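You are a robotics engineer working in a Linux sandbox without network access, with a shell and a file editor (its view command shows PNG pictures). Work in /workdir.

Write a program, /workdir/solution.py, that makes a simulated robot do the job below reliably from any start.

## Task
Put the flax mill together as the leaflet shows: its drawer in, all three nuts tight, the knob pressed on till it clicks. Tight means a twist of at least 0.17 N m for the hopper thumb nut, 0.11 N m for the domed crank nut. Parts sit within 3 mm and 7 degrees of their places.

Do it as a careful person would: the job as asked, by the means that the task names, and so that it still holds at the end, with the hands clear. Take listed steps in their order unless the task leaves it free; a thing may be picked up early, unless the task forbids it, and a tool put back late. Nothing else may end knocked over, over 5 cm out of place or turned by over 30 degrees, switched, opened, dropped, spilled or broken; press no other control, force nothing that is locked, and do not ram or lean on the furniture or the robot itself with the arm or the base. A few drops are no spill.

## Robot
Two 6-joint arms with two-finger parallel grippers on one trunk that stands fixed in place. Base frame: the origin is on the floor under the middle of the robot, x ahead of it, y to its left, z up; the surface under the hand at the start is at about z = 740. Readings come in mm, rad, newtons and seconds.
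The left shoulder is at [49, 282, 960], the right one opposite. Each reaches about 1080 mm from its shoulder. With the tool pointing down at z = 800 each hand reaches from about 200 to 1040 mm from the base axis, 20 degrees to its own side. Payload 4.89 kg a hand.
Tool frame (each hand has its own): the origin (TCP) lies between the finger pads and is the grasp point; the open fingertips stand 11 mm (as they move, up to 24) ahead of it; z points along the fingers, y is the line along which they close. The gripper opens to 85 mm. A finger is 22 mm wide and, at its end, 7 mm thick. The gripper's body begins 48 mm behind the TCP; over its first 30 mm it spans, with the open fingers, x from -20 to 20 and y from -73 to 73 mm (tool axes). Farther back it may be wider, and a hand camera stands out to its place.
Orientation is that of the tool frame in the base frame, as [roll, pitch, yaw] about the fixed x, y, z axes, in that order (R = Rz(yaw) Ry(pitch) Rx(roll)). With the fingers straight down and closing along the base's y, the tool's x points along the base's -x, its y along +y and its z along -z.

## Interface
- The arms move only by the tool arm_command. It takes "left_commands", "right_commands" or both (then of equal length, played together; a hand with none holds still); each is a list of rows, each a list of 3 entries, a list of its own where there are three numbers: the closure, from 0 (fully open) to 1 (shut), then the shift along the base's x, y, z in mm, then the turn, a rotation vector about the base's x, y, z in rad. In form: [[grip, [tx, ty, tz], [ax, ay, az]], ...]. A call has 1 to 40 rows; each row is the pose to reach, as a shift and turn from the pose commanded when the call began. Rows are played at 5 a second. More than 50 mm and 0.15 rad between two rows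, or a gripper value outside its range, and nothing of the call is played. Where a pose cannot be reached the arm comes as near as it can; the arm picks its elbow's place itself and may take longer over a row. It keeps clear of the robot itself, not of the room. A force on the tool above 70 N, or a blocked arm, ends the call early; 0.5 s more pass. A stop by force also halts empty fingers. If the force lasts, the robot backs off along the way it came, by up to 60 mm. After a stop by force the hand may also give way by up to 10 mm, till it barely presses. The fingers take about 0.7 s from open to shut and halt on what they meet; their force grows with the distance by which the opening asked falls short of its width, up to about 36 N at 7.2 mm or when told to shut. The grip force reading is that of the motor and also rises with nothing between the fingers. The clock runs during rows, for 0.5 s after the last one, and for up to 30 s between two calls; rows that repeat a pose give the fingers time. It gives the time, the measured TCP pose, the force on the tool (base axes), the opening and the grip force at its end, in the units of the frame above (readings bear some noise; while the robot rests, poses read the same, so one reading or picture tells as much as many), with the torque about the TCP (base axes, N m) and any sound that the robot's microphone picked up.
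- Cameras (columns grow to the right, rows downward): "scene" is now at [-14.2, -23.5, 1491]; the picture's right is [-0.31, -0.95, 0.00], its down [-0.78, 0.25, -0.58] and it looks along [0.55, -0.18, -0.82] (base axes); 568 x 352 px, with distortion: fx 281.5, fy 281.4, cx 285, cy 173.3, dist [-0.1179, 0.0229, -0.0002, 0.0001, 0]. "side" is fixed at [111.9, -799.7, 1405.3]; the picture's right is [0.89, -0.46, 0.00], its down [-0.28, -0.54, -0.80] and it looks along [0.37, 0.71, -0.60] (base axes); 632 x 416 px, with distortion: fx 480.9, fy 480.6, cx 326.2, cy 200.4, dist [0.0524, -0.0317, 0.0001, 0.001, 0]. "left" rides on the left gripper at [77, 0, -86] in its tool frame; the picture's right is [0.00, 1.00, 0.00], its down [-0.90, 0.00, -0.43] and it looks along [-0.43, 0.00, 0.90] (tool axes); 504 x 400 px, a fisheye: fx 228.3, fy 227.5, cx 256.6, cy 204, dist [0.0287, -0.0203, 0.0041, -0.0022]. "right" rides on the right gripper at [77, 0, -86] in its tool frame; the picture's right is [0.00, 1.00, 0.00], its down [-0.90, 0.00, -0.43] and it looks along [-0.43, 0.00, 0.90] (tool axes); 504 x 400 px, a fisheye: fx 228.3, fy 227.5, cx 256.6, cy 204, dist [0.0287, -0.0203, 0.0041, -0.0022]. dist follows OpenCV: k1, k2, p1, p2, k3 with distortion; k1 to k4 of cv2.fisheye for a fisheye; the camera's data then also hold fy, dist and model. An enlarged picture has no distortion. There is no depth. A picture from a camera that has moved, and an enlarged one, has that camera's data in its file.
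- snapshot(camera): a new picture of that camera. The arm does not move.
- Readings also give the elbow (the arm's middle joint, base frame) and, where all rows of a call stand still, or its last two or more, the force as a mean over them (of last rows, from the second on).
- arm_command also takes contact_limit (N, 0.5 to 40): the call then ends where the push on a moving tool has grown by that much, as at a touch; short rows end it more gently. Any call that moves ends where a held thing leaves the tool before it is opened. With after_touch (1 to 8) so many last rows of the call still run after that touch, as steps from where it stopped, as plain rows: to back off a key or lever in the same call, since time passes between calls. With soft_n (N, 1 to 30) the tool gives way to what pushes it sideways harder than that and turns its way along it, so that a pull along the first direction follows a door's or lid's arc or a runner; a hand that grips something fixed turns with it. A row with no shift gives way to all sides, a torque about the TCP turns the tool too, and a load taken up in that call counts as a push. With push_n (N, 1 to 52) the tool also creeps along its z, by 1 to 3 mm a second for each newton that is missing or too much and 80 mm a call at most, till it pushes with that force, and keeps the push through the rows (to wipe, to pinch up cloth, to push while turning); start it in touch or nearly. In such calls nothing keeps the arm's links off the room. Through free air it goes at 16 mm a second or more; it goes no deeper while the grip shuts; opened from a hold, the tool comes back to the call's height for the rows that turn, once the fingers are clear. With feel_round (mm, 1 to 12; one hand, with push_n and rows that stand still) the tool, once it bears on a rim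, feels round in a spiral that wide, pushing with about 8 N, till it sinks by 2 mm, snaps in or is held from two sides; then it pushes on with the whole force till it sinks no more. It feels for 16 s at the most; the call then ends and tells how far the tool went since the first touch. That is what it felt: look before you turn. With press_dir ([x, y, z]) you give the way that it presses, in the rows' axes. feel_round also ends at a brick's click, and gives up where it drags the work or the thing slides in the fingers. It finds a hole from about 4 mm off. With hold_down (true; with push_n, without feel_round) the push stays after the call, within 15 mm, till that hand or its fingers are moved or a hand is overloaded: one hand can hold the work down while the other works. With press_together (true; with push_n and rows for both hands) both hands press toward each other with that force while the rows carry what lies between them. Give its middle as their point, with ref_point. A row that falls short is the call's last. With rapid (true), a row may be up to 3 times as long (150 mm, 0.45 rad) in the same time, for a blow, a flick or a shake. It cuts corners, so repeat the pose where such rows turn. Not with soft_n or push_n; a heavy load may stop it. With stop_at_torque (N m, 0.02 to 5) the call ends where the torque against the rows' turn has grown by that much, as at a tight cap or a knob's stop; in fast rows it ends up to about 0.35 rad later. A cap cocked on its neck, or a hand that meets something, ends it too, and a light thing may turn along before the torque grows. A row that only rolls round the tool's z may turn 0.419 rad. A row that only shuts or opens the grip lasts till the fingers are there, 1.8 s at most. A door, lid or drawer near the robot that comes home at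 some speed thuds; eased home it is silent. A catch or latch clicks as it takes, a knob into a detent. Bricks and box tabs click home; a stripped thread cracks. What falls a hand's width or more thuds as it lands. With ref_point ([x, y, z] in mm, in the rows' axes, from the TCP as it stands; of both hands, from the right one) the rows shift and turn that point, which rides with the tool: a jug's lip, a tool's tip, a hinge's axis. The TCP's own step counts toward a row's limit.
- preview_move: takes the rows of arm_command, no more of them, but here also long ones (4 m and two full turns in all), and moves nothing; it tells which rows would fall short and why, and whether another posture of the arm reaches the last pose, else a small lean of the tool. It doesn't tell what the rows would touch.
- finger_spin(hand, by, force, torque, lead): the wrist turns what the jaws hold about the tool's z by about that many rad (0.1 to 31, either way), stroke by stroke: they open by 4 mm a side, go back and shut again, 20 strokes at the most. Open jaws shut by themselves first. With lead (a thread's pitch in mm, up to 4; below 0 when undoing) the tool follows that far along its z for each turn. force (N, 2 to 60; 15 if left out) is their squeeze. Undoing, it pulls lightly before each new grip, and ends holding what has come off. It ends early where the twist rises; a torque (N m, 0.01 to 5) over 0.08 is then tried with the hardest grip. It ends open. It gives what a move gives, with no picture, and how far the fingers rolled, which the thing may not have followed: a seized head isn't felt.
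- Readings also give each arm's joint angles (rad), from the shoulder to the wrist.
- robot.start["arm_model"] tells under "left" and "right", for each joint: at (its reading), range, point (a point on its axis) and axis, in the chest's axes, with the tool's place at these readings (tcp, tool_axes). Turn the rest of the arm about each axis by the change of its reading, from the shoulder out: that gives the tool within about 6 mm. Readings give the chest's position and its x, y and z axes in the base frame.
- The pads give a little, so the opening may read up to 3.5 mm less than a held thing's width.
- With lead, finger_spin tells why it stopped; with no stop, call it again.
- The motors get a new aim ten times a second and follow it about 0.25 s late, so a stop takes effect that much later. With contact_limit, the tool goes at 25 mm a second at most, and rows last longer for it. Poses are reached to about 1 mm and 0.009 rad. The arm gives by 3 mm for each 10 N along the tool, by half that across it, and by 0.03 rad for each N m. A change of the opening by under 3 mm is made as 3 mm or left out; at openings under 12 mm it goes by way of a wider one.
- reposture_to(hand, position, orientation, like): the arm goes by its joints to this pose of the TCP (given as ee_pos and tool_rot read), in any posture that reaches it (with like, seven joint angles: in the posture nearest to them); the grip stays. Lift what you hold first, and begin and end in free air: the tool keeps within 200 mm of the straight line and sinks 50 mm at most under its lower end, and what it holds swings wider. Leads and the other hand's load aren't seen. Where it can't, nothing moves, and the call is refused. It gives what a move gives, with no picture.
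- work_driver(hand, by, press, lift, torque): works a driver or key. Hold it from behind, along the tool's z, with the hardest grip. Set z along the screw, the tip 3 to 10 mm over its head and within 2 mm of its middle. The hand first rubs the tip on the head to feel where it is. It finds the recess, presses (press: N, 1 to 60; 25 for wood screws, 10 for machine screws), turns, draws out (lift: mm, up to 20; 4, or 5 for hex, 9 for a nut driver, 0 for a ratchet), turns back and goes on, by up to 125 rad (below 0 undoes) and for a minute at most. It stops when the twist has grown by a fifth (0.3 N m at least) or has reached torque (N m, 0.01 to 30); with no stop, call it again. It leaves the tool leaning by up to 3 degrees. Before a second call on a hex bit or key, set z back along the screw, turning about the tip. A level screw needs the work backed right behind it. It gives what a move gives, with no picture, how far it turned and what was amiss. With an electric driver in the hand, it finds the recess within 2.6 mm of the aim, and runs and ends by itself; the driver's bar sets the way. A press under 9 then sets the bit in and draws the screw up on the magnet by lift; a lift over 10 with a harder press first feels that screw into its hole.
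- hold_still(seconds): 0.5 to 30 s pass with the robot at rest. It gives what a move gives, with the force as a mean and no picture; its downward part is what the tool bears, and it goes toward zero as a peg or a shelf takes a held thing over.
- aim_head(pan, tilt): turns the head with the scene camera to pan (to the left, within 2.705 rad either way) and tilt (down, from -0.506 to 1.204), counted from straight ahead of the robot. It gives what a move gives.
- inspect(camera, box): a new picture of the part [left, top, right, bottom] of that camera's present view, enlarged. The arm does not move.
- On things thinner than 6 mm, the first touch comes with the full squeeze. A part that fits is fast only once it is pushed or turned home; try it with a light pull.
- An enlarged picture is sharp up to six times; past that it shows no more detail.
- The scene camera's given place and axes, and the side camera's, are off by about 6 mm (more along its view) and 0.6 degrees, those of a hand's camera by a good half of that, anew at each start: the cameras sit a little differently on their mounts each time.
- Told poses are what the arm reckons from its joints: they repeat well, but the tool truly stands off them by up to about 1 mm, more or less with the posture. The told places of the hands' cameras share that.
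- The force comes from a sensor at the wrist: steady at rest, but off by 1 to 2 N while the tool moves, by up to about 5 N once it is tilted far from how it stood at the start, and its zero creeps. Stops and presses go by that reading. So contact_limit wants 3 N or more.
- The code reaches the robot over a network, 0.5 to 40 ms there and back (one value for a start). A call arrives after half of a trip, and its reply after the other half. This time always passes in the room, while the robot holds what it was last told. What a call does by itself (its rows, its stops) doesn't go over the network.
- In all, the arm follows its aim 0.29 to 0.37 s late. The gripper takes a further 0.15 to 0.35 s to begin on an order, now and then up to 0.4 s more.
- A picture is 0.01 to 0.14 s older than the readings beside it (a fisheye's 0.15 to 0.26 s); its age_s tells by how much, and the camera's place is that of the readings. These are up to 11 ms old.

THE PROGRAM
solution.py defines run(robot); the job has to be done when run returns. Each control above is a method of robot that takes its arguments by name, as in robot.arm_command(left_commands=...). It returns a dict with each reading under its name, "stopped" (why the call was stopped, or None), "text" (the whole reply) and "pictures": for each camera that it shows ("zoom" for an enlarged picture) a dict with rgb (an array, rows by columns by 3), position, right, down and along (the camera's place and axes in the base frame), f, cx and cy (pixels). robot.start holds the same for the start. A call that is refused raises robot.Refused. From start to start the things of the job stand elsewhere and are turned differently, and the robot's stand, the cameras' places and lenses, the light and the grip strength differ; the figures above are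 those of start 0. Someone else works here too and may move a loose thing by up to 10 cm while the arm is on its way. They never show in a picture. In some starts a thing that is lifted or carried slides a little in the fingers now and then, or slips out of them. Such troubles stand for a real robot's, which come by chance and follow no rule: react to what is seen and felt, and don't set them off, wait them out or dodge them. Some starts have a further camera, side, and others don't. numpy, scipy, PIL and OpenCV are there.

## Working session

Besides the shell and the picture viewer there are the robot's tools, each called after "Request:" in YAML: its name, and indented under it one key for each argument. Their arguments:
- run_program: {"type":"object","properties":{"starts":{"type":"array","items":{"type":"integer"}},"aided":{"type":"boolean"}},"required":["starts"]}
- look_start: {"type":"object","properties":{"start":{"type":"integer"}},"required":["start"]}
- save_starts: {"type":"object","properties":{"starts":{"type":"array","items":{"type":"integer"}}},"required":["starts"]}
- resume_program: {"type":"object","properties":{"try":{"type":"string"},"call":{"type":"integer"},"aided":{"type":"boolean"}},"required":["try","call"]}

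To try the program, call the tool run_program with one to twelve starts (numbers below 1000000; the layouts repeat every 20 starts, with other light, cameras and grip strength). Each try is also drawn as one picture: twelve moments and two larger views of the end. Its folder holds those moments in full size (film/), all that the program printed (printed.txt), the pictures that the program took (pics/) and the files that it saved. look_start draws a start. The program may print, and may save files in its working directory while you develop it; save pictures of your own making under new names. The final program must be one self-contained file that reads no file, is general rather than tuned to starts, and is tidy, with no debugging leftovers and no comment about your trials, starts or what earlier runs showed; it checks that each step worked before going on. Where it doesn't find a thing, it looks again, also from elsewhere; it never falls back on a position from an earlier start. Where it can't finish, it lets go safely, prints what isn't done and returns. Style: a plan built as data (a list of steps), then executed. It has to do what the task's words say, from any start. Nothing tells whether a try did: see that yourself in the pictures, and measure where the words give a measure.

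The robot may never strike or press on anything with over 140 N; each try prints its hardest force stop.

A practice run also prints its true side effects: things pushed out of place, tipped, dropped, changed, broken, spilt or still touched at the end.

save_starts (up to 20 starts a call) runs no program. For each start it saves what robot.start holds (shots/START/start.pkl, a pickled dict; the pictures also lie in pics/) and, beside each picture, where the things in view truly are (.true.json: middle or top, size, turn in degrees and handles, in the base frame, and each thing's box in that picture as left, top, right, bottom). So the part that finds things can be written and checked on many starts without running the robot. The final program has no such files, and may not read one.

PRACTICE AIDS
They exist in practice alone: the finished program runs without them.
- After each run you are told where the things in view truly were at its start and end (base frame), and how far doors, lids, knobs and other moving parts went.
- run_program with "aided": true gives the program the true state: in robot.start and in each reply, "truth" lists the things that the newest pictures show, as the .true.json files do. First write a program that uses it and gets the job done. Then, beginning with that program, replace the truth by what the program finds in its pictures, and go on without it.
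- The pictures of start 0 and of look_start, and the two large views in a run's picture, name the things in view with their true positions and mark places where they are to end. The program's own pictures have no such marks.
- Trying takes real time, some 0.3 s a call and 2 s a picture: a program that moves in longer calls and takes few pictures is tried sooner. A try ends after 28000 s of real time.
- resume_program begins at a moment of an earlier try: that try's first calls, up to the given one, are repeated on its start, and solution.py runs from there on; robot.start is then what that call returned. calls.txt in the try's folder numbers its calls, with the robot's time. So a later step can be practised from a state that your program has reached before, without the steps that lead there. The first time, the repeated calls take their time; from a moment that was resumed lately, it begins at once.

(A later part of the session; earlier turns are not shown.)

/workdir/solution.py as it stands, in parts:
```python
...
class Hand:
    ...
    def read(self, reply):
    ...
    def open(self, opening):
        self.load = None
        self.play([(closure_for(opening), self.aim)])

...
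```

Request:
run_program:
  starts: [2,3,8,15,17,18]
  aided: true

```text
start 2: the program ran to its end; ended at 873 s after 669 calls; force stops 0; side effects: none; picture: runs/052_start2/film.png
truly, at the start (base frame, mm): mill body middle [542.0, -43.0, 789.0], turned -101.0 degrees; burr ring middle [342.0, 68.0, 751.0], turned 4.0 degrees; burr spindle middle [323.0, 243.0, 792.0], turned -47.0 degrees; mill hopper middle [558.0, 248.0, 766.0], turned 116.0 degrees; flanged bush middle [370.0, -117.0, 751.0], turned 85.0 degrees; hopper cover middle [592.0, -298.0, 744.0], turned -55.0 degrees; spacer collar middle [416.0, 120.0, 745.0], turned 174.0 degrees; mill crank middle [333.0, -293.0, 752.0], turned 96.0 degrees; meal drawer middle [403.0, 237.0, 761.0], turned 179.0 degrees; hopper thumb nut middle [391.0, -234.0, 747.0], turned 118.0 degrees; hopper thumb nut middle [382.0, -393.0, 747.0], turned 95.0 degrees; domed crank nut middle [361.0, -38.0, 749.0], turned -177.0 degrees; crank knob middle [407.0, -2.0, 756.0], turned -78.0 degrees; leaflet middle [767.0, -179.0, 873.0], turned -93.0 degrees
truly, at the end (base frame, mm): mill body middle [542.0, -43.0, 789.0], turned -101.0 degrees; burr ring middle [542.0, -43.0, 819.0], turned -100.0 degrees; burr spindle middle [543.0, -42.0, 860.0], turned -44.0 degrees; mill hopper middle [543.0, -42.0, 846.0], turned 80.0 degrees; flanged bush middle [563.0, -105.0, 830.0], turned -40.0 degrees; hopper cover middle [600.0, -300.0, 744.0], turned -146.0 degrees; spacer collar middle [416.0, 120.0, 745.0], turned 174.0 degrees; mill crank middle [333.0, -293.0, 752.0], turned 96.0 degrees; meal drawer middle [403.0, 237.0, 761.0], turned 179.0 degrees; hopper thumb nut middle [391.0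, -234.0, 747.0], turned 118.0 degrees; hopper thumb nut middle [580.0, 101.0, 747.0], turned 105.0 degrees; domed crank nut middle [361.0, -38.0, 749.0], turned -177.0 degrees; crank knob middle [481.0, -179.0, 756.0], turned -100.0 degrees; leaflet middle [767.0, -179.0, 873.0], turned -93.0 degrees
DROP thumb nut [([215.0, -114.0, 7.0], 0), ([-47.0, -31.0, 92.0], 90)]
RECOVERED thumb nut
DROP bush [([58.0, 32.0, 90.0], 70)]
#352 drop bush: the fingers met something on the way down to the bush.
#432 drop bush: the bush is not to be seen.
#512 drop bush: the bush is not to be seen.
FAILED drop bush
SKIP cover
DROP knob [([59.0, -37.0, 96.0], 0)]
RECOVERED knob
last step 7 calls 669 clock 872.5 MB 316

start 3: the program ran to its end; ended at 1283 s after 951 calls; force stops 0; side effects: none; picture: runs/052_start3/film.png
truly, at the start (base frame, mm): mill body middle [584.0, -66.0, 789.0], turned -98.0 degrees; burr ring middle [377.0, -25.0, 751.0], turned -154.0 degrees; burr spindle middle [679.0, -52.0, 792.0], turned 14.0 degrees; mill hopper middle [616.0, 140.0, 766.0], turned -110.0 degrees; flanged bush middle [504.0, -216.0, 751.0], turned 20.0 degrees; hopper cover middle [388.0, -147.0, 744.0], turned -82.0 degrees; spacer collar middle [513.0, -338.0, 745.0], turned 176.0 degrees; mill crank middle [381.0, -348.0, 752.0], turned 85.0 degrees; meal drawer middle [460.0, 212.0, 761.0], turned -176.0 degrees; hopper thumb nut middle [679.0, -178.0, 747.0], turned 75.0 degrees; hopper thumb nut middle [623.0, -258.0, 747.0], turned 70.0 degrees; domed crank nut middle [545.0, -233.0, 749.0], turned 1.0 degrees; crank knob middle [596.0, -311.0, 756.0], turned 165.0 degrees; leaflet middle [850.0, -72.0, 873.0], turned -87.0 degrees
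truly, at the end (base frame, mm): mill body middle [584.0, -66.0, 789.0], turned -98.0 degrees; burr ring middle [584.0, -65.0, 819.0], turned -97.0 degrees; burr spindle middle [584.0, -66.0, 860.0], turned 42.0 degrees; mill hopper middle [584.0, -65.0, 846.0], turned -98.0 degrees; flanged bush middle [559.0, -420.0, 751.0], turned -11.0 degrees; hopper cover middle [580.0, -128.0, 830.0], turned 163.0 degrees; spacer collar middle [513.0, -338.0, 745.0], turned 176.0 degrees; mill crank middle [381.0, -348.0, 752.0], turned 85.0 degrees; meal drawer middle [460.0, 212.0, 761.0], turned -176.0 degrees; hopper thumb nut middle [611.0, -37.0, 829.0], turned -176.0 degrees; hopper thumb nut middle [620.0, -261.0, 747.0], turned 145.0 degrees; domed crank nut middle [545.0, -233.0, 749.0], turned 1.0 degrees; crank knob middle [380.0, 80.0, 756.0], turned 100.0 degrees
DROP thumb nut [([-31.0, 24.0, 89.0], 49), ([186.0, 65.0, 7.0], 0)]
#217 drop thumb nut: there is no room for the fingers at the thumb nut.
#297 drop thumb nut: the thumb nut is not to be seen.
RECOVERED thumb nut
DROP bush [([-62.0, 104.0, 11.0], 90)]
RECOVERED bush
DROP cover [([63.0, 3.0, 90.0], 0)]
#625 drop cover: the fingers did not close on the cover.
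#720 drop cover: the fingers did not close on the cover.
#815 drop cover: the fingers did not close on the cover.
FAILED drop cover
DROP knob [([-48.0, -222.0, 13.0], 76)]
RECOVERED knob
last step 7 calls 951 clock 1282.6 MB 330

start 8: the program ran to its end; ended at 1012 s after 721 calls; force stops 0; side effects: none; picture: runs/052_start8/film.png
truly, at the start (base frame, mm): mill body middle [461.0, -45.0, 789.0], turned -88.0 degrees; burr ring middle [497.0, 94.0, 751.0], turned 173.0 degrees; burr spindle middle [437.0, -182.0, 792.0], turned 161.0 degrees; mill hopper middle [497.0, 253.0, 766.0], turned 93.0 degrees; flanged bush middle [505.0, -246.0, 751.0], turned -16.0 degrees; hopper cover middle [269.0, -111.0, 744.0], turned -143.0 degrees; spacer collar middle [577.0, -327.0, 745.0], turned 50.0 degrees; mill crank middle [261.0, -312.0, 752.0], turned -75.0 degrees; meal drawer middle [356.0, 173.0, 761.0], turned 14.0 degrees; hopper thumb nut middle [374.0, -104.0, 747.0], turned -52.0 degrees; hopper thumb nut middle [345.0, -51.0, 747.0], turned 34.0 degrees; domed crank nut middle [412.0, -278.0, 749.0], turned -1.0 degrees; crank knob middle [573.0, -122.0, 756.0], turned 153.0 degrees; leaflet middle [753.0, -45.0, 873.0], turned -92.0 degrees
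truly, at the end (base frame, mm): mill body middle [461.0, -45.0, 789.0], turned -88.0 degrees; burr ring middle [462.0, -44.0, 819.0], turned 92.0 degrees; burr spindle middle [461.0, -45.0, 860.0], turned -144.0 degrees; mill hopper middle [462.0, -45.0, 846.0], turned 92.0 degrees; flanged bush middle [499.0, 121.0, 751.0], turned 156.0 degrees; hopper cover middle [499.0, -200.0, 744.0], turned -139.0 degrees; spacer collar middle [577.0, -327.0, 745.0], turned 50.0 degrees; mill crank middle [261.0, -312.0, 752.0], turned -75.0 degrees; meal drawer middle [356.0, 173.0, 761.0], turned 14.0 degrees; hopper thumb nut middle [374.0, -104.0, 747.0], turned -52.0 degrees; hopper thumb nut middle [439.0, 100.0, 747.0], turned -3.0 degrees; domed crank nut middle [412.0, -278.0, 749.0], turned -1.0 degrees; crank knob middle [556.0, 85.0, 756.0], turned -14.0 degrees; leaflet middle [753.0, -45.0, 873.0], turned -92.0 degrees
DROP thumb nut [([56.0, -90.0, 7.0], 0), ([-60.0, -29.0, 87.0], 0)]
RECOVERED thumb nut
DROP bush [([-59.0, -36.0, 91.0], 0)]
RECOVERED bush
#402 drop cover: the cover is not where it was.
DROP cover [([55.0, 34.0, 87.0], 9)]
RECOVERED cover
DROP knob [([-55.0, -26.0, 96.0], 0)]
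RECOVERED knob
last step 7 calls 721 clock 1012.0 MB 307

start 15: the program ran to its end; ended at 918 s after 674 calls; force stops 0; side effects: none; picture: runs/052_start15/film.png
truly, at the start (base frame, mm): mill body middle [532.0, -62.0, 789.0], turned -33.0 degrees; burr ring middle [448.0, 85.0, 751.0], turned -174.0 degrees; burr spindle middle [445.0, -181.0, 792.0], turned -87.0 degrees; mill hopper middle [678.0, 261.0, 766.0], turned -121.0 degrees; flanged bush middle [385.0, -33.0, 751.0], turned 7.0 degrees; hopper cover middle [640.0, -214.0, 744.0], turned 89.0 degrees; spacer collar middle [587.0, 92.0, 745.0], turned 74.0 degrees; mill crank middle [419.0, -381.0, 752.0], turned 35.0 degrees; meal drawer middle [420.0, 242.0, 761.0], turned 62.0 degrees; hopper thumb nut middle [555.0, -402.0, 747.0], turned -41.0 degrees; hopper thumb nut middle [580.0, -191.0, 747.0], turned 159.0 degrees; domed crank nut middle [448.0, -272.0, 749.0], turned 95.0 degrees; crank knob middle [514.0, -286.0, 756.0], turned 85.0 degrees; leaflet middle [824.0, -167.0, 873.0], turned -92.0 degrees
truly, at the end (base frame, mm): mill body middle [532.0, -62.0, 789.0], turned -33.0 degrees; burr ring middle [532.0, -63.0, 819.0], turned 148.0 degrees; burr spindle middle [532.0, -63.0, 860.0], turned -49.0 degrees; mill hopper middle [532.0, -62.0, 846.0], turned 147.0 degrees; flanged bush middle [600.0, 221.0, 751.0], turned 146.0 degrees; hopper cover middle [660.0, -219.0, 744.0], turned 165.0 degrees; spacer collar middle [587.0, 92.0, 745.0], turned 74.0 degrees; mill crank middle [419.0, -381.0, 752.0], turned 35.0 degrees; meal drawer middle [420.0, 242.0, 761.0], turned 62.0 degrees; hopper thumb nut middle [660.0, -139.0, 747.0], turned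 13.0 degrees; hopper thumb nut middle [580.0, -191.0, 747.0], turned 159.0 degrees; domed crank nut middle [448.0, -272.0, 749.0], turned 95.0 degrees; crank knob middle [551.0, 7.0, 754.0], turned -143.0 degrees; leaflet middle [824.0, -167.0, 873.0], turned -92.0 degrees
#60 seat the burr ring: the ring is not where it was.
DROP thumb nut [([57.0, 32.0, 87.0], 0), ([112.0, -81.0, 7.0], 0)]
RECOVERED thumb nut
DROP bush [([-103.0, 119.0, 11.0], 90)]
RECOVERED bush
SKIP cover
DROP knob [([-20.0, 66.0, 14.0], 90)]
#527 drop knob: there is no room for the fingers at the knob.
#593 drop knob: there is no room for the fingers at the knob.
#666 drop knob: the fingers did not close on the knob.
FAILED drop knob
last step 7 calls 674 clock 917.9 MB 314

start 17: the program ran to its end; ended at 1385 s after 1087 calls; force stops 0; side effects: none; picture: runs/052_start17/film.png
truly, at the start (base frame, mm): mill body middle [578.0, -45.0, 789.0], turned 93.0 degrees; burr ring middle [717.0, 79.0, 751.0], turned -97.0 degrees; burr spindle middle [509.0, 71.0, 792.0], turned 104.0 degrees; mill hopper middle [643.0, 208.0, 766.0], turned -103.0 degrees; flanged bush middle [594.0, -358.0, 751.0], turned -138.0 degrees; hopper cover middle [568.0, -213.0, 744.0], turned -110.0 degrees; spacer collar middle [391.0, -26.0, 745.0], turned -120.0 degrees; mill crank middle [440.0, -2.0, 752.0], turned 95.0 degrees; meal drawer middle [401.0, 277.0, 761.0], turned 8.0 degrees; hopper thumb nut middle [555.0, 119.0, 747.0], turned -15.0 degrees; hopper thumb nut middle [403.0, -186.0, 747.0], turned -119.0 degrees; domed crank nut middle [401.0, -271.0, 749.0], turned 16.0 degrees; crank knob middle [474.0, -201.0, 756.0], turned 87.0 degrees; leaflet middle [866.0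, 54.0, 873.0], turned -91.0 degrees
truly, at the end (base frame, mm): mill body middle [578.0, -45.0, 789.0], turned 93.0 degrees; burr ring middle [578.0, -46.0, 819.0], turned -87.0 degrees; burr spindle middle [578.0, -46.0, 860.0], turned 137.0 degrees; mill hopper middle [578.0, -46.0, 846.0], turned -87.0 degrees; flanged bush middle [578.0, -46.0, 871.0], turned -105.0 degrees; hopper cover middle [578.0, -46.0, 876.0], turned -92.0 degrees; spacer collar middle [604.0, -94.0, 828.0], turned 127.0 degrees; mill crank middle [533.0, -100.0, 832.0], turned 128.0 degrees; meal drawer middle [401.0, 277.0, 761.0], turned 8.0 degrees; hopper thumb nut middle [555.0, 119.0, 747.0], turned -15.0 degrees; hopper thumb nut middle [403.0, -186.0, 747.0], turned -119.0 degrees; domed crank nut middle [608.0, -94.0, 842.0], turned -34.0 degrees; crank knob middle [501.0, 278.0, 756.0], turned 9.0 degrees
DROP collar [([-50.0, -24.0, 88.0], 16)]
#247 drop collar: the collar is not where it was.
#311 drop collar: the collar is not where it was.
#399 drop collar: the collar is not where it was.
FAILED drop collar
#407 drop domed nut: the domed nut is not to be seen.
DROP domed nut [([-49.0, -26.0, 104.0], 44)]
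#555 drop domed nut: the domed nut is not where it was.
#635 drop domed nut: the domed nut is not to be seen.
FAILED drop domed nut
DROP knob [([61.0, 70.0, 13.0], 76)]
#735 drop knob: the fingers did not close on the knob.
RECOVERED knob
DROP crank [([-51.0, 46.0, 92.0], 0)]
#919 drop crank: the crank is not to be seen.
#999 drop crank: the crank is not to be seen.
#1079 drop crank: the crank is not to be seen.
FAILED drop crank
last step 9 calls 1087 clock 1384.7 MB 346

start 18: the program ran to its end; ended at 978 s after 704 calls; force stops 0; side effects: none; picture: runs/052_start18/film.png
truly, at the start (base frame, mm): mill body middle [569.0, -17.0, 789.0], turned -45.0 degrees; burr ring middle [371.0, 72.0, 751.0], turned -45.0 degrees; burr spindle middle [485.0, 157.0, 792.0], turned 87.0 degrees; mill hopper middle [598.0, 287.0, 766.0], turned -129.0 degrees; flanged bush middle [521.0, -197.0, 751.0], turned -103.0 degrees; hopper cover middle [510.0, -374.0, 744.0], turned -25.0 degrees; spacer collar middle [389.0, -329.0, 745.0], turned 120.0 degrees; mill crank middle [535.0, -271.0, 752.0], turned -173.0 degrees; meal drawer middle [373.0, -80.0, 761.0], turned -122.0 degrees; hopper thumb nut middle [650.0, -389.0, 747.0], turned -76.0 degrees; hopper thumb nut middle [433.0, -390.0, 747.0], turned -50.0 degrees; domed crank nut middle [382.0, -193.0, 749.0], turned -95.0 degrees; crank knob middle [455.0, -274.0, 756.0], turned -111.0 degrees; leaflet middle [799.0, -128.0, 873.0], turned -96.0 degrees
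truly, at the end (base frame, mm): mill body middle [569.0, -17.0, 789.0], turned -45.0 degrees; burr ring middle [569.0, -17.0, 819.0], turned -47.0 degrees; burr spindle middle [569.0, -17.0, 860.0], turned 53.0 degrees; mill hopper middle [569.0, -17.0, 846.0], turned 135.0 degrees; flanged bush middle [540.0, -481.0, 751.0], turned 106.0 degrees; hopper cover middle [619.0, 100.0, 744.0], turned 112.0 degrees; spacer collar middle [389.0, -329.0, 745.0], turned 120.0 degrees; mill crank middle [535.0, -271.0, 752.0], turned -173.0 degrees; meal drawer middle [373.0, -80.0, 761.0], turned -122.0 degrees; hopper thumb nut middle [441.0, 59.0, 747.0], turned -172.0 degrees; hopper thumb nut middle [433.0, -390.0, 747.0], turned -50.0 degrees; domed crank nut middle [382.0, -193.0, 749.0], turned -95.0 degrees; crank knob middle [660.0, -140.0, 756.0], turned 7.0 degrees; leaflet middle [799.0, -128.0, 873.0], turned -96.0 degrees
DROP thumb nut [([-59.0, -28.0, 87.0], 0), ([171.0, -358.0, 7.0], 0)]
RECOVERED thumb nut
DROP bush [([126.0, -15.0, 10.0], 180)]
#321 drop bush: the bush is not where it was.
RECOVERED bush
DROP cover [([-44.0, 40.0, 86.0], 9)]
RECOVERED cover
DROP knob [([59.0, -31.0, 96.0], 0)]
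RECOVERED knob
last step 7 calls 704 clock 977.8 MB 290
```

```bash
cd /workdir; for s in 2 3 17; do echo == $s; grep -E "find_on_mill|= examine|PRINT|grab" runs/052_start$s/log.txt | grep -v "Done" | sed -E 's/ F\[.*//; s/move_aside>//; s/ +/ /g' | cut -c1-170 | awk '/DROP/{p=1} p' | grep -E -A0 "bush|cover|collar|crank|thumb|grab" | head -44; done | awk 'length>0' | head -120
```

```text
== 2
PRINT DROPPED thumb nut
 = find_on_mill [0.27, 0.07, 0.07, 0.07] thumb nut [526. 8.1 831.3] y169.7 t90.0 ERR [ 6. -0.9 15.3] y0.0 tt90
 = examine [0.3, 0.29, 0.15, 0.15] thumb nut [526.4 7.3 831.3] y168.7 t90.0 ERR [ 6.4 -1.7 15.3] y0.0 tt90
#222 t292 _run>drop>grab L8 [504.3 11.7 846.3] y-11 o36.7
#223 t294 _run>drop>grab>open L1 [504.3 11.6 846.4] y-11 o22.3
#224 t295 _run>drop>grab>open L1 [504.3 11.6 846.4] y-11 o22.3
 = examine [0.4, 0.4, 0.34, 0.34] thumb nut [580. 99.9 740. ] y0.0 t0.0 ERR [-1. -0.1 0. ] y0.0 tt0
#248 t337 _run>drop>pick>grab L8 [579.5 99.9 768.9] y-75 o36.5
#249 t339 _run>drop>pick>grab>open L1 [579.5 99.9 768.9] y-75 o22.8
#250 t340 _run>drop>pick>grab>open L1 [579.5 99.9 768.9] y-75 o22.8
#271 t360 _run>drop>pick>grab R8 [ 369.6 -116.1 775.7] y30 o36.0
#272 t362 _run>drop>pick>grab>open R1 [ 369.6 -116.1 775.7] y30 o21.6
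#273 t362 _run>drop>pick>grab>open R1 [ 369.6 -116.1 775.7] y30 o21.6
PRINT DROPPED bush
 = find_on_mill [0.29, 0.08, 0.08, 0.07] bush [565.6 -95.9 827.1] y-110.2 t69.3 ERR [ 2.6 9.1 15.1] y0.0 tt70
 = examine [0.36, 0.29, 0.19, 0.16] bush [566.5 -95.9 827.1] y-108.7 t69.3 ERR [ 3.5 9.1 15.1] y0.0 tt70
#352 t479 _run>drop>grab R8 [ 560.5 -114.5 856.8] y71 o36.5
PRINT drop bush: the fingers met something on the way down to the bush.
 = find_on_mill [0.18, 0.07, 0.06, 0.06] bush None
PRINT drop bush: the bush is not to be seen.
 = find_on_mill [0.18, 0.07, 0.07, 0.06] bush None
PRINT drop bush: the bush is not to be seen.
#532 t683 _run>drop>pick>grab R8 [ 591.9 -297.7 761.3] y0 o72.5
#533 t685 _run>drop>pick>grab>open R1 [ 591.9 -297.7 761.3] y0 o57.1
#534 t686 _run>drop>pick>grab>open R1 [ 591.9 -297.7 761.3] y0 o57.1
#553 t709 _run>drop>pick>grab R8 [407.5 -1.1 777.8] y15 o42.0
#554 t711 _run>drop>pick>grab>open R1 [407.5 -1.1 778. ] y15 o28.1
#555 t712 _run>drop>pick>grab>open R1 [407.5 -1. 778. ] y15 o28.1
--
#632 t819 _run>drop>grab R8 [494.4 -93.2 859.7] y22 o42.5
#633 t821 _run>drop>grab>open R1 [494.5 -93.2 859.6] y22 o27.6
#634 t822 _run>drop>grab>open R1 [494.5 -93.3 859.6] y22 o27.6
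--
#658 t862 _run>drop>pick>grab R8 [ 479.4 -180.5 777.9] y45 o41.5
#659 t864 _run>drop>pick>grab>open R1 [ 479.5 -180.5 777.9] y45 o27.6
#660 t865 _run>drop>pick>grab>open R1 [ 479.5 -180.5 777.9] y45 o27.6
== 3
PRINT DROPPED thumb nut
 = find_on_mill [0.25, 0.08, 0.08, 0.07] thumb nut [608.4 -32. 824.7] y-42.0 t45.3 ERR [-2.6 5. 10.7] y0.0 tt49
 = examine [0.29, 0.28, 0.18, 0.15] thumb nut [608.5 -33. 824.7] y-34.8 t45.3 ERR [-2.5 4. 10.7] y0.0 tt49
PRINT drop thumb nut: there is no room for the fingers at the thumb nut.
 = find_on_mill [0.16, 0.08, 0.07, 0.07] thumb nut None
PRINT drop thumb nut: the thumb nut is not to be seen.
 = find_on_mill [0.15, 0.07, 0.07, 0.06] thumb nut None
 = examine [0.48, 0.48, 0.38, 0.38] thumb nut [ 624.1 -257.5 740. ] y0.0 t0.0 ERR [1.1 0.5 0. ] y0.0 tt0
#395 t502 _run>drop>pick>grab R8 [ 624.3 -257.7 769.1] y15 o36.8
#396 t504 _run>drop>pick>grab>open R1 [ 624.3 -257.7 769. ] y15 o22.4
#397 t505 _run>drop>pick>grab>open R1 [ 624.2 -257.7 769. ] y15 o22.4
#416 t523 _run>drop>pick>grab R8 [ 504.2 -214.9 775.7] y15 o36.4
#417 t525 _run>drop>pick>grab>open R1 [ 504.2 -214.9 775.8] y15 o21.7
#418 t526 _run>drop>pick>grab>open R1 [ 504.2 -214.9 775.8] y15 o21.7
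PRINT DROPPED bush
 = find_on_mill [0.15, 0.07, 0.07, 0.07] thumb nut None
 = examine [0.42, 0.31, 0.23, 0.23] bush [684. -12.8 751.2] y-10.1 t90.0 ERR [-10. 2.2 13.2] y0.0 tt90
#497 t633 _run>drop>grab R8 [701.6 -15.8 770.9] y-10 o36.0
#498 t636 _run>drop>grab>open R1 [701.6 -15.7 771.1] y-10 o22.0
#499 t636 _run>drop>grab>open R1 [701.7 -15.7 771.1] y-10 o22.0
 = examine [0.48, 0.48, 0.37, 0.37] bush [ 557.9 -421.5 740. ] y180.0 t0.0 ERR [0.9 0.5 0. ] y0.0 tt0
#523 t681 _run>drop>pick>grab R8 [ 557.6 -421.4 775.8] y-45 o36.0
#524 t684 _run>drop>pick>grab>open R1 [ 557.6 -421.4 775.8] y-45 o22.0
#525 t684 _run>drop>pick>grab>open R1 [ 557.6 -421.4 775.8] y-45 o22.0
#544 t702 _run>drop>pick>grab R8 [ 388.9 -146.1 761.4] y15 o71.8
#545 t704 _run>drop>pick>grab>open R1 [ 388.9 -146.1 761.6] y15 o57.0
#546 t705 _run>drop>pick>grab>open R1 [ 388.9 -146.1 761.6] y15 o57.0
PRINT DROPPED cover
 = find_on_mill [0.28, 0.25, 0.24, 0.2] cover [545.3 -98.4 849.3] y167.2 t90.0 ERR [-34.7 29.6 23.3] y0.0 tt0
 = find_on_mill [0.15, 0.1, 0.09, 0.09] thumb nut None
 = examine [0.22, 0.2, 0.17, 0.15] cover [540.6 -71.5 849.3] y172.4 t90.0 ERR [-39.4 56.5 23.3] y0.0 tt0
#623 t816 _run>drop>grab R9 [521.9 -68.9 854.2] y-7 o72.1
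#624 t818 _run>drop>grab>open R1 [521.9 -68.9 854.2] y-7 o50.0
#625 t819 _run>drop>grab>open R1 [521.9 -68.9 854.2] y-7 o72.1
PRINT drop cover: the fingers did not close on the cover.
 = find_on_mill [0.28, 0.25, 0.24, 0.2] cover [545.4 -98.8 849.3] y163.9 t90.0 ERR [-34.6 29.2 23.3] y0.0 tt0
 = find_on_mill [0.15, 0.08, 0.08, 0.07] thumb nut None
 = examine [0.26, 0.2, 0.18, 0.16] cover [539.8 -74.3 849.3] y170.5 t90.0 ERR [-40.2 53.7 23.3] y0.0 tt0
#718 t942 _run>drop>grab R9 [520.9 -71.5 853.7] y-10 o72.1
#719 t944 _run>drop>grab>open R1 [520.9 -71.5 853.7] y-10 o50.0
#720 t945 _run>drop>grab>open R1 [520.9 -71.5 853.7] y-10 o72.1
PRINT drop cover: the fingers did not close on the cover.
 = find_on_mill [0.29, 0.26, 0.25, 0.24] cover [545.4 -97.7 849.3] y166.8 t90.0 ERR [-34.6 30.3 23.3] y0.0 tt0
 = find_on_mill [0.15, 0.1, 0.09, 0.09] thumb nut None
== 17
PRINT DROPPED collar
PRINT drop collar: the collar is not where it was.
PRINT drop collar: the collar is not where it was.
--
PRINT drop collar: the collar is not where it was.
--
#457 t573 _run>drop>pick>grab R8 [ 400. -270.9 767.6] y-0 o38.2
#458 t574 _run>drop>pick>grab>open R1 [ 400. -270.9 767.5] y-0 o24.1
#459 t575 _run>drop>pick>grab>open R1 [ 400. -270.9 767.5] y-0 o24.1
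--
#655 t805 _run>drop>pick>grab R8 [ 472.6 -201.3 778.1] y15 o42.1
#656 t807 _run>drop>pick>grab>open R1 [ 472.5 -201.2 778. ] y15 o28.1
#657 t808 _run>drop>pick>grab>open R1 [ 472.5 -201.2 778. ] y15 o28.1
--
#712 t883 _run>drop>grab L8 [497.5 15.8 773.4] y175 o46.4
#713 t885 _run>drop>grab>open L1 [497.5 15.9 773.3] y175 o32.4
#714 t886 _run>drop>grab>open L1 [497.5 15.9 773.3] y175 o32.4
--
#733 t923 _run>drop>grab L8 [576.3 281.9 767. ] y0 o41.8
#734 t924 _run>drop>grab>open L1 [576.3 281.9 767. ] y0 o19.1
#735 t925 _run>drop>grab>open L1 [576.3 281.9 767. ] y0 o41.8
--
#804 t1011 _run>drop>grab L8 [515.4 284.7 768.9] y0 o41.0
#805 t1013 _run>drop>grab>open L1 [515.4 284.7 768.9] y1 o27.7
#806 t1013 _run>drop>grab>open L1 [515.4 284.7 768.9] y1 o27.7
--
#830 t1053 _run>drop>pick>grab L8 [497.6 279.2 777.8] y-0 o41.8
#831 t1055 _run>drop>pick>grab>open L1 [497.6 279.2 777.7] y-0 o27.7
#832 t1056 _run>drop>pick>grab>open L1 [497.6 279.2 777.7] y-0 o27.7
#853 t1078 _run>drop>pick>grab R8 [440.8 -11.7 766.1] y94 o27.4
#854 t1080 _run>drop>pick>grab>open R1 [440.8 -11.7 766.1] y94 o13.7
#855 t1081 _run>drop>pick>grab>open R1 [440.8 -11.7 766.1] y95 o13.7
PRINT DROPPED crank
 = find_on_mill [0.13, 0.12] crank None
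PRINT drop crank: the crank is not to be seen.
 = find_on_mill [0.13, 0.12] crank None
PRINT drop crank: the crank is not to be seen.
```

```bash
cd /workdir && cat dev/build.py && python3 dev/build.py final && awk 'length>120' solution.py | head && wc -l solution.py && md5sum solution.py && python3 -c "import ast;ast.parse(open('solution.py').read())" && (python3 -m pyflakes solution.py 2>/dev/null || echo no-pyflakes)
```

```text
"""build.py [final] [stop=K] [resume=RUN:K]"""
import sys,glob,pickle,zlib,base64
src=''.join(open(f).read() for f in sorted(glob.glob('/workdir/src/[a-z]_*.py')))
opt=dict(a.split('=') if '=' in a else (a,1) for a in sys.argv[1:])
if 'final' not in opt:
    tail=open('/workdir/dev/tail.py').read()
    if 'stop' in opt: tail=tail.replace('STOP_AFTER = None','STOP_AFTER = '+opt['stop'])
    if 'resume' in opt:
        run,k=opt['resume'].split(':')
        d=pickle.loads(zlib.decompress(open(f'/workdir/runs/{run}/rec.pkl','rb').read()))
        s=dict(d['states'][int(k)],start=d['start'])
        tail=tail.replace('RESUME = None','RESUME = %r'%base64.b64encode(zlib.compress(pickle.dumps(s))).decode())
        print('resume',run,'call',s['call'])
    if 'extra' in opt: tail+=open('/workdir/dev/'+opt['extra']).read()
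    src+=tail
compile(src,'solution.py','exec')
open('/workdir/solution.py','w').write(src)
2127 solution.py
df5f75b941ad1015e900012ef2372834  solution.py
no-pyflakes
```

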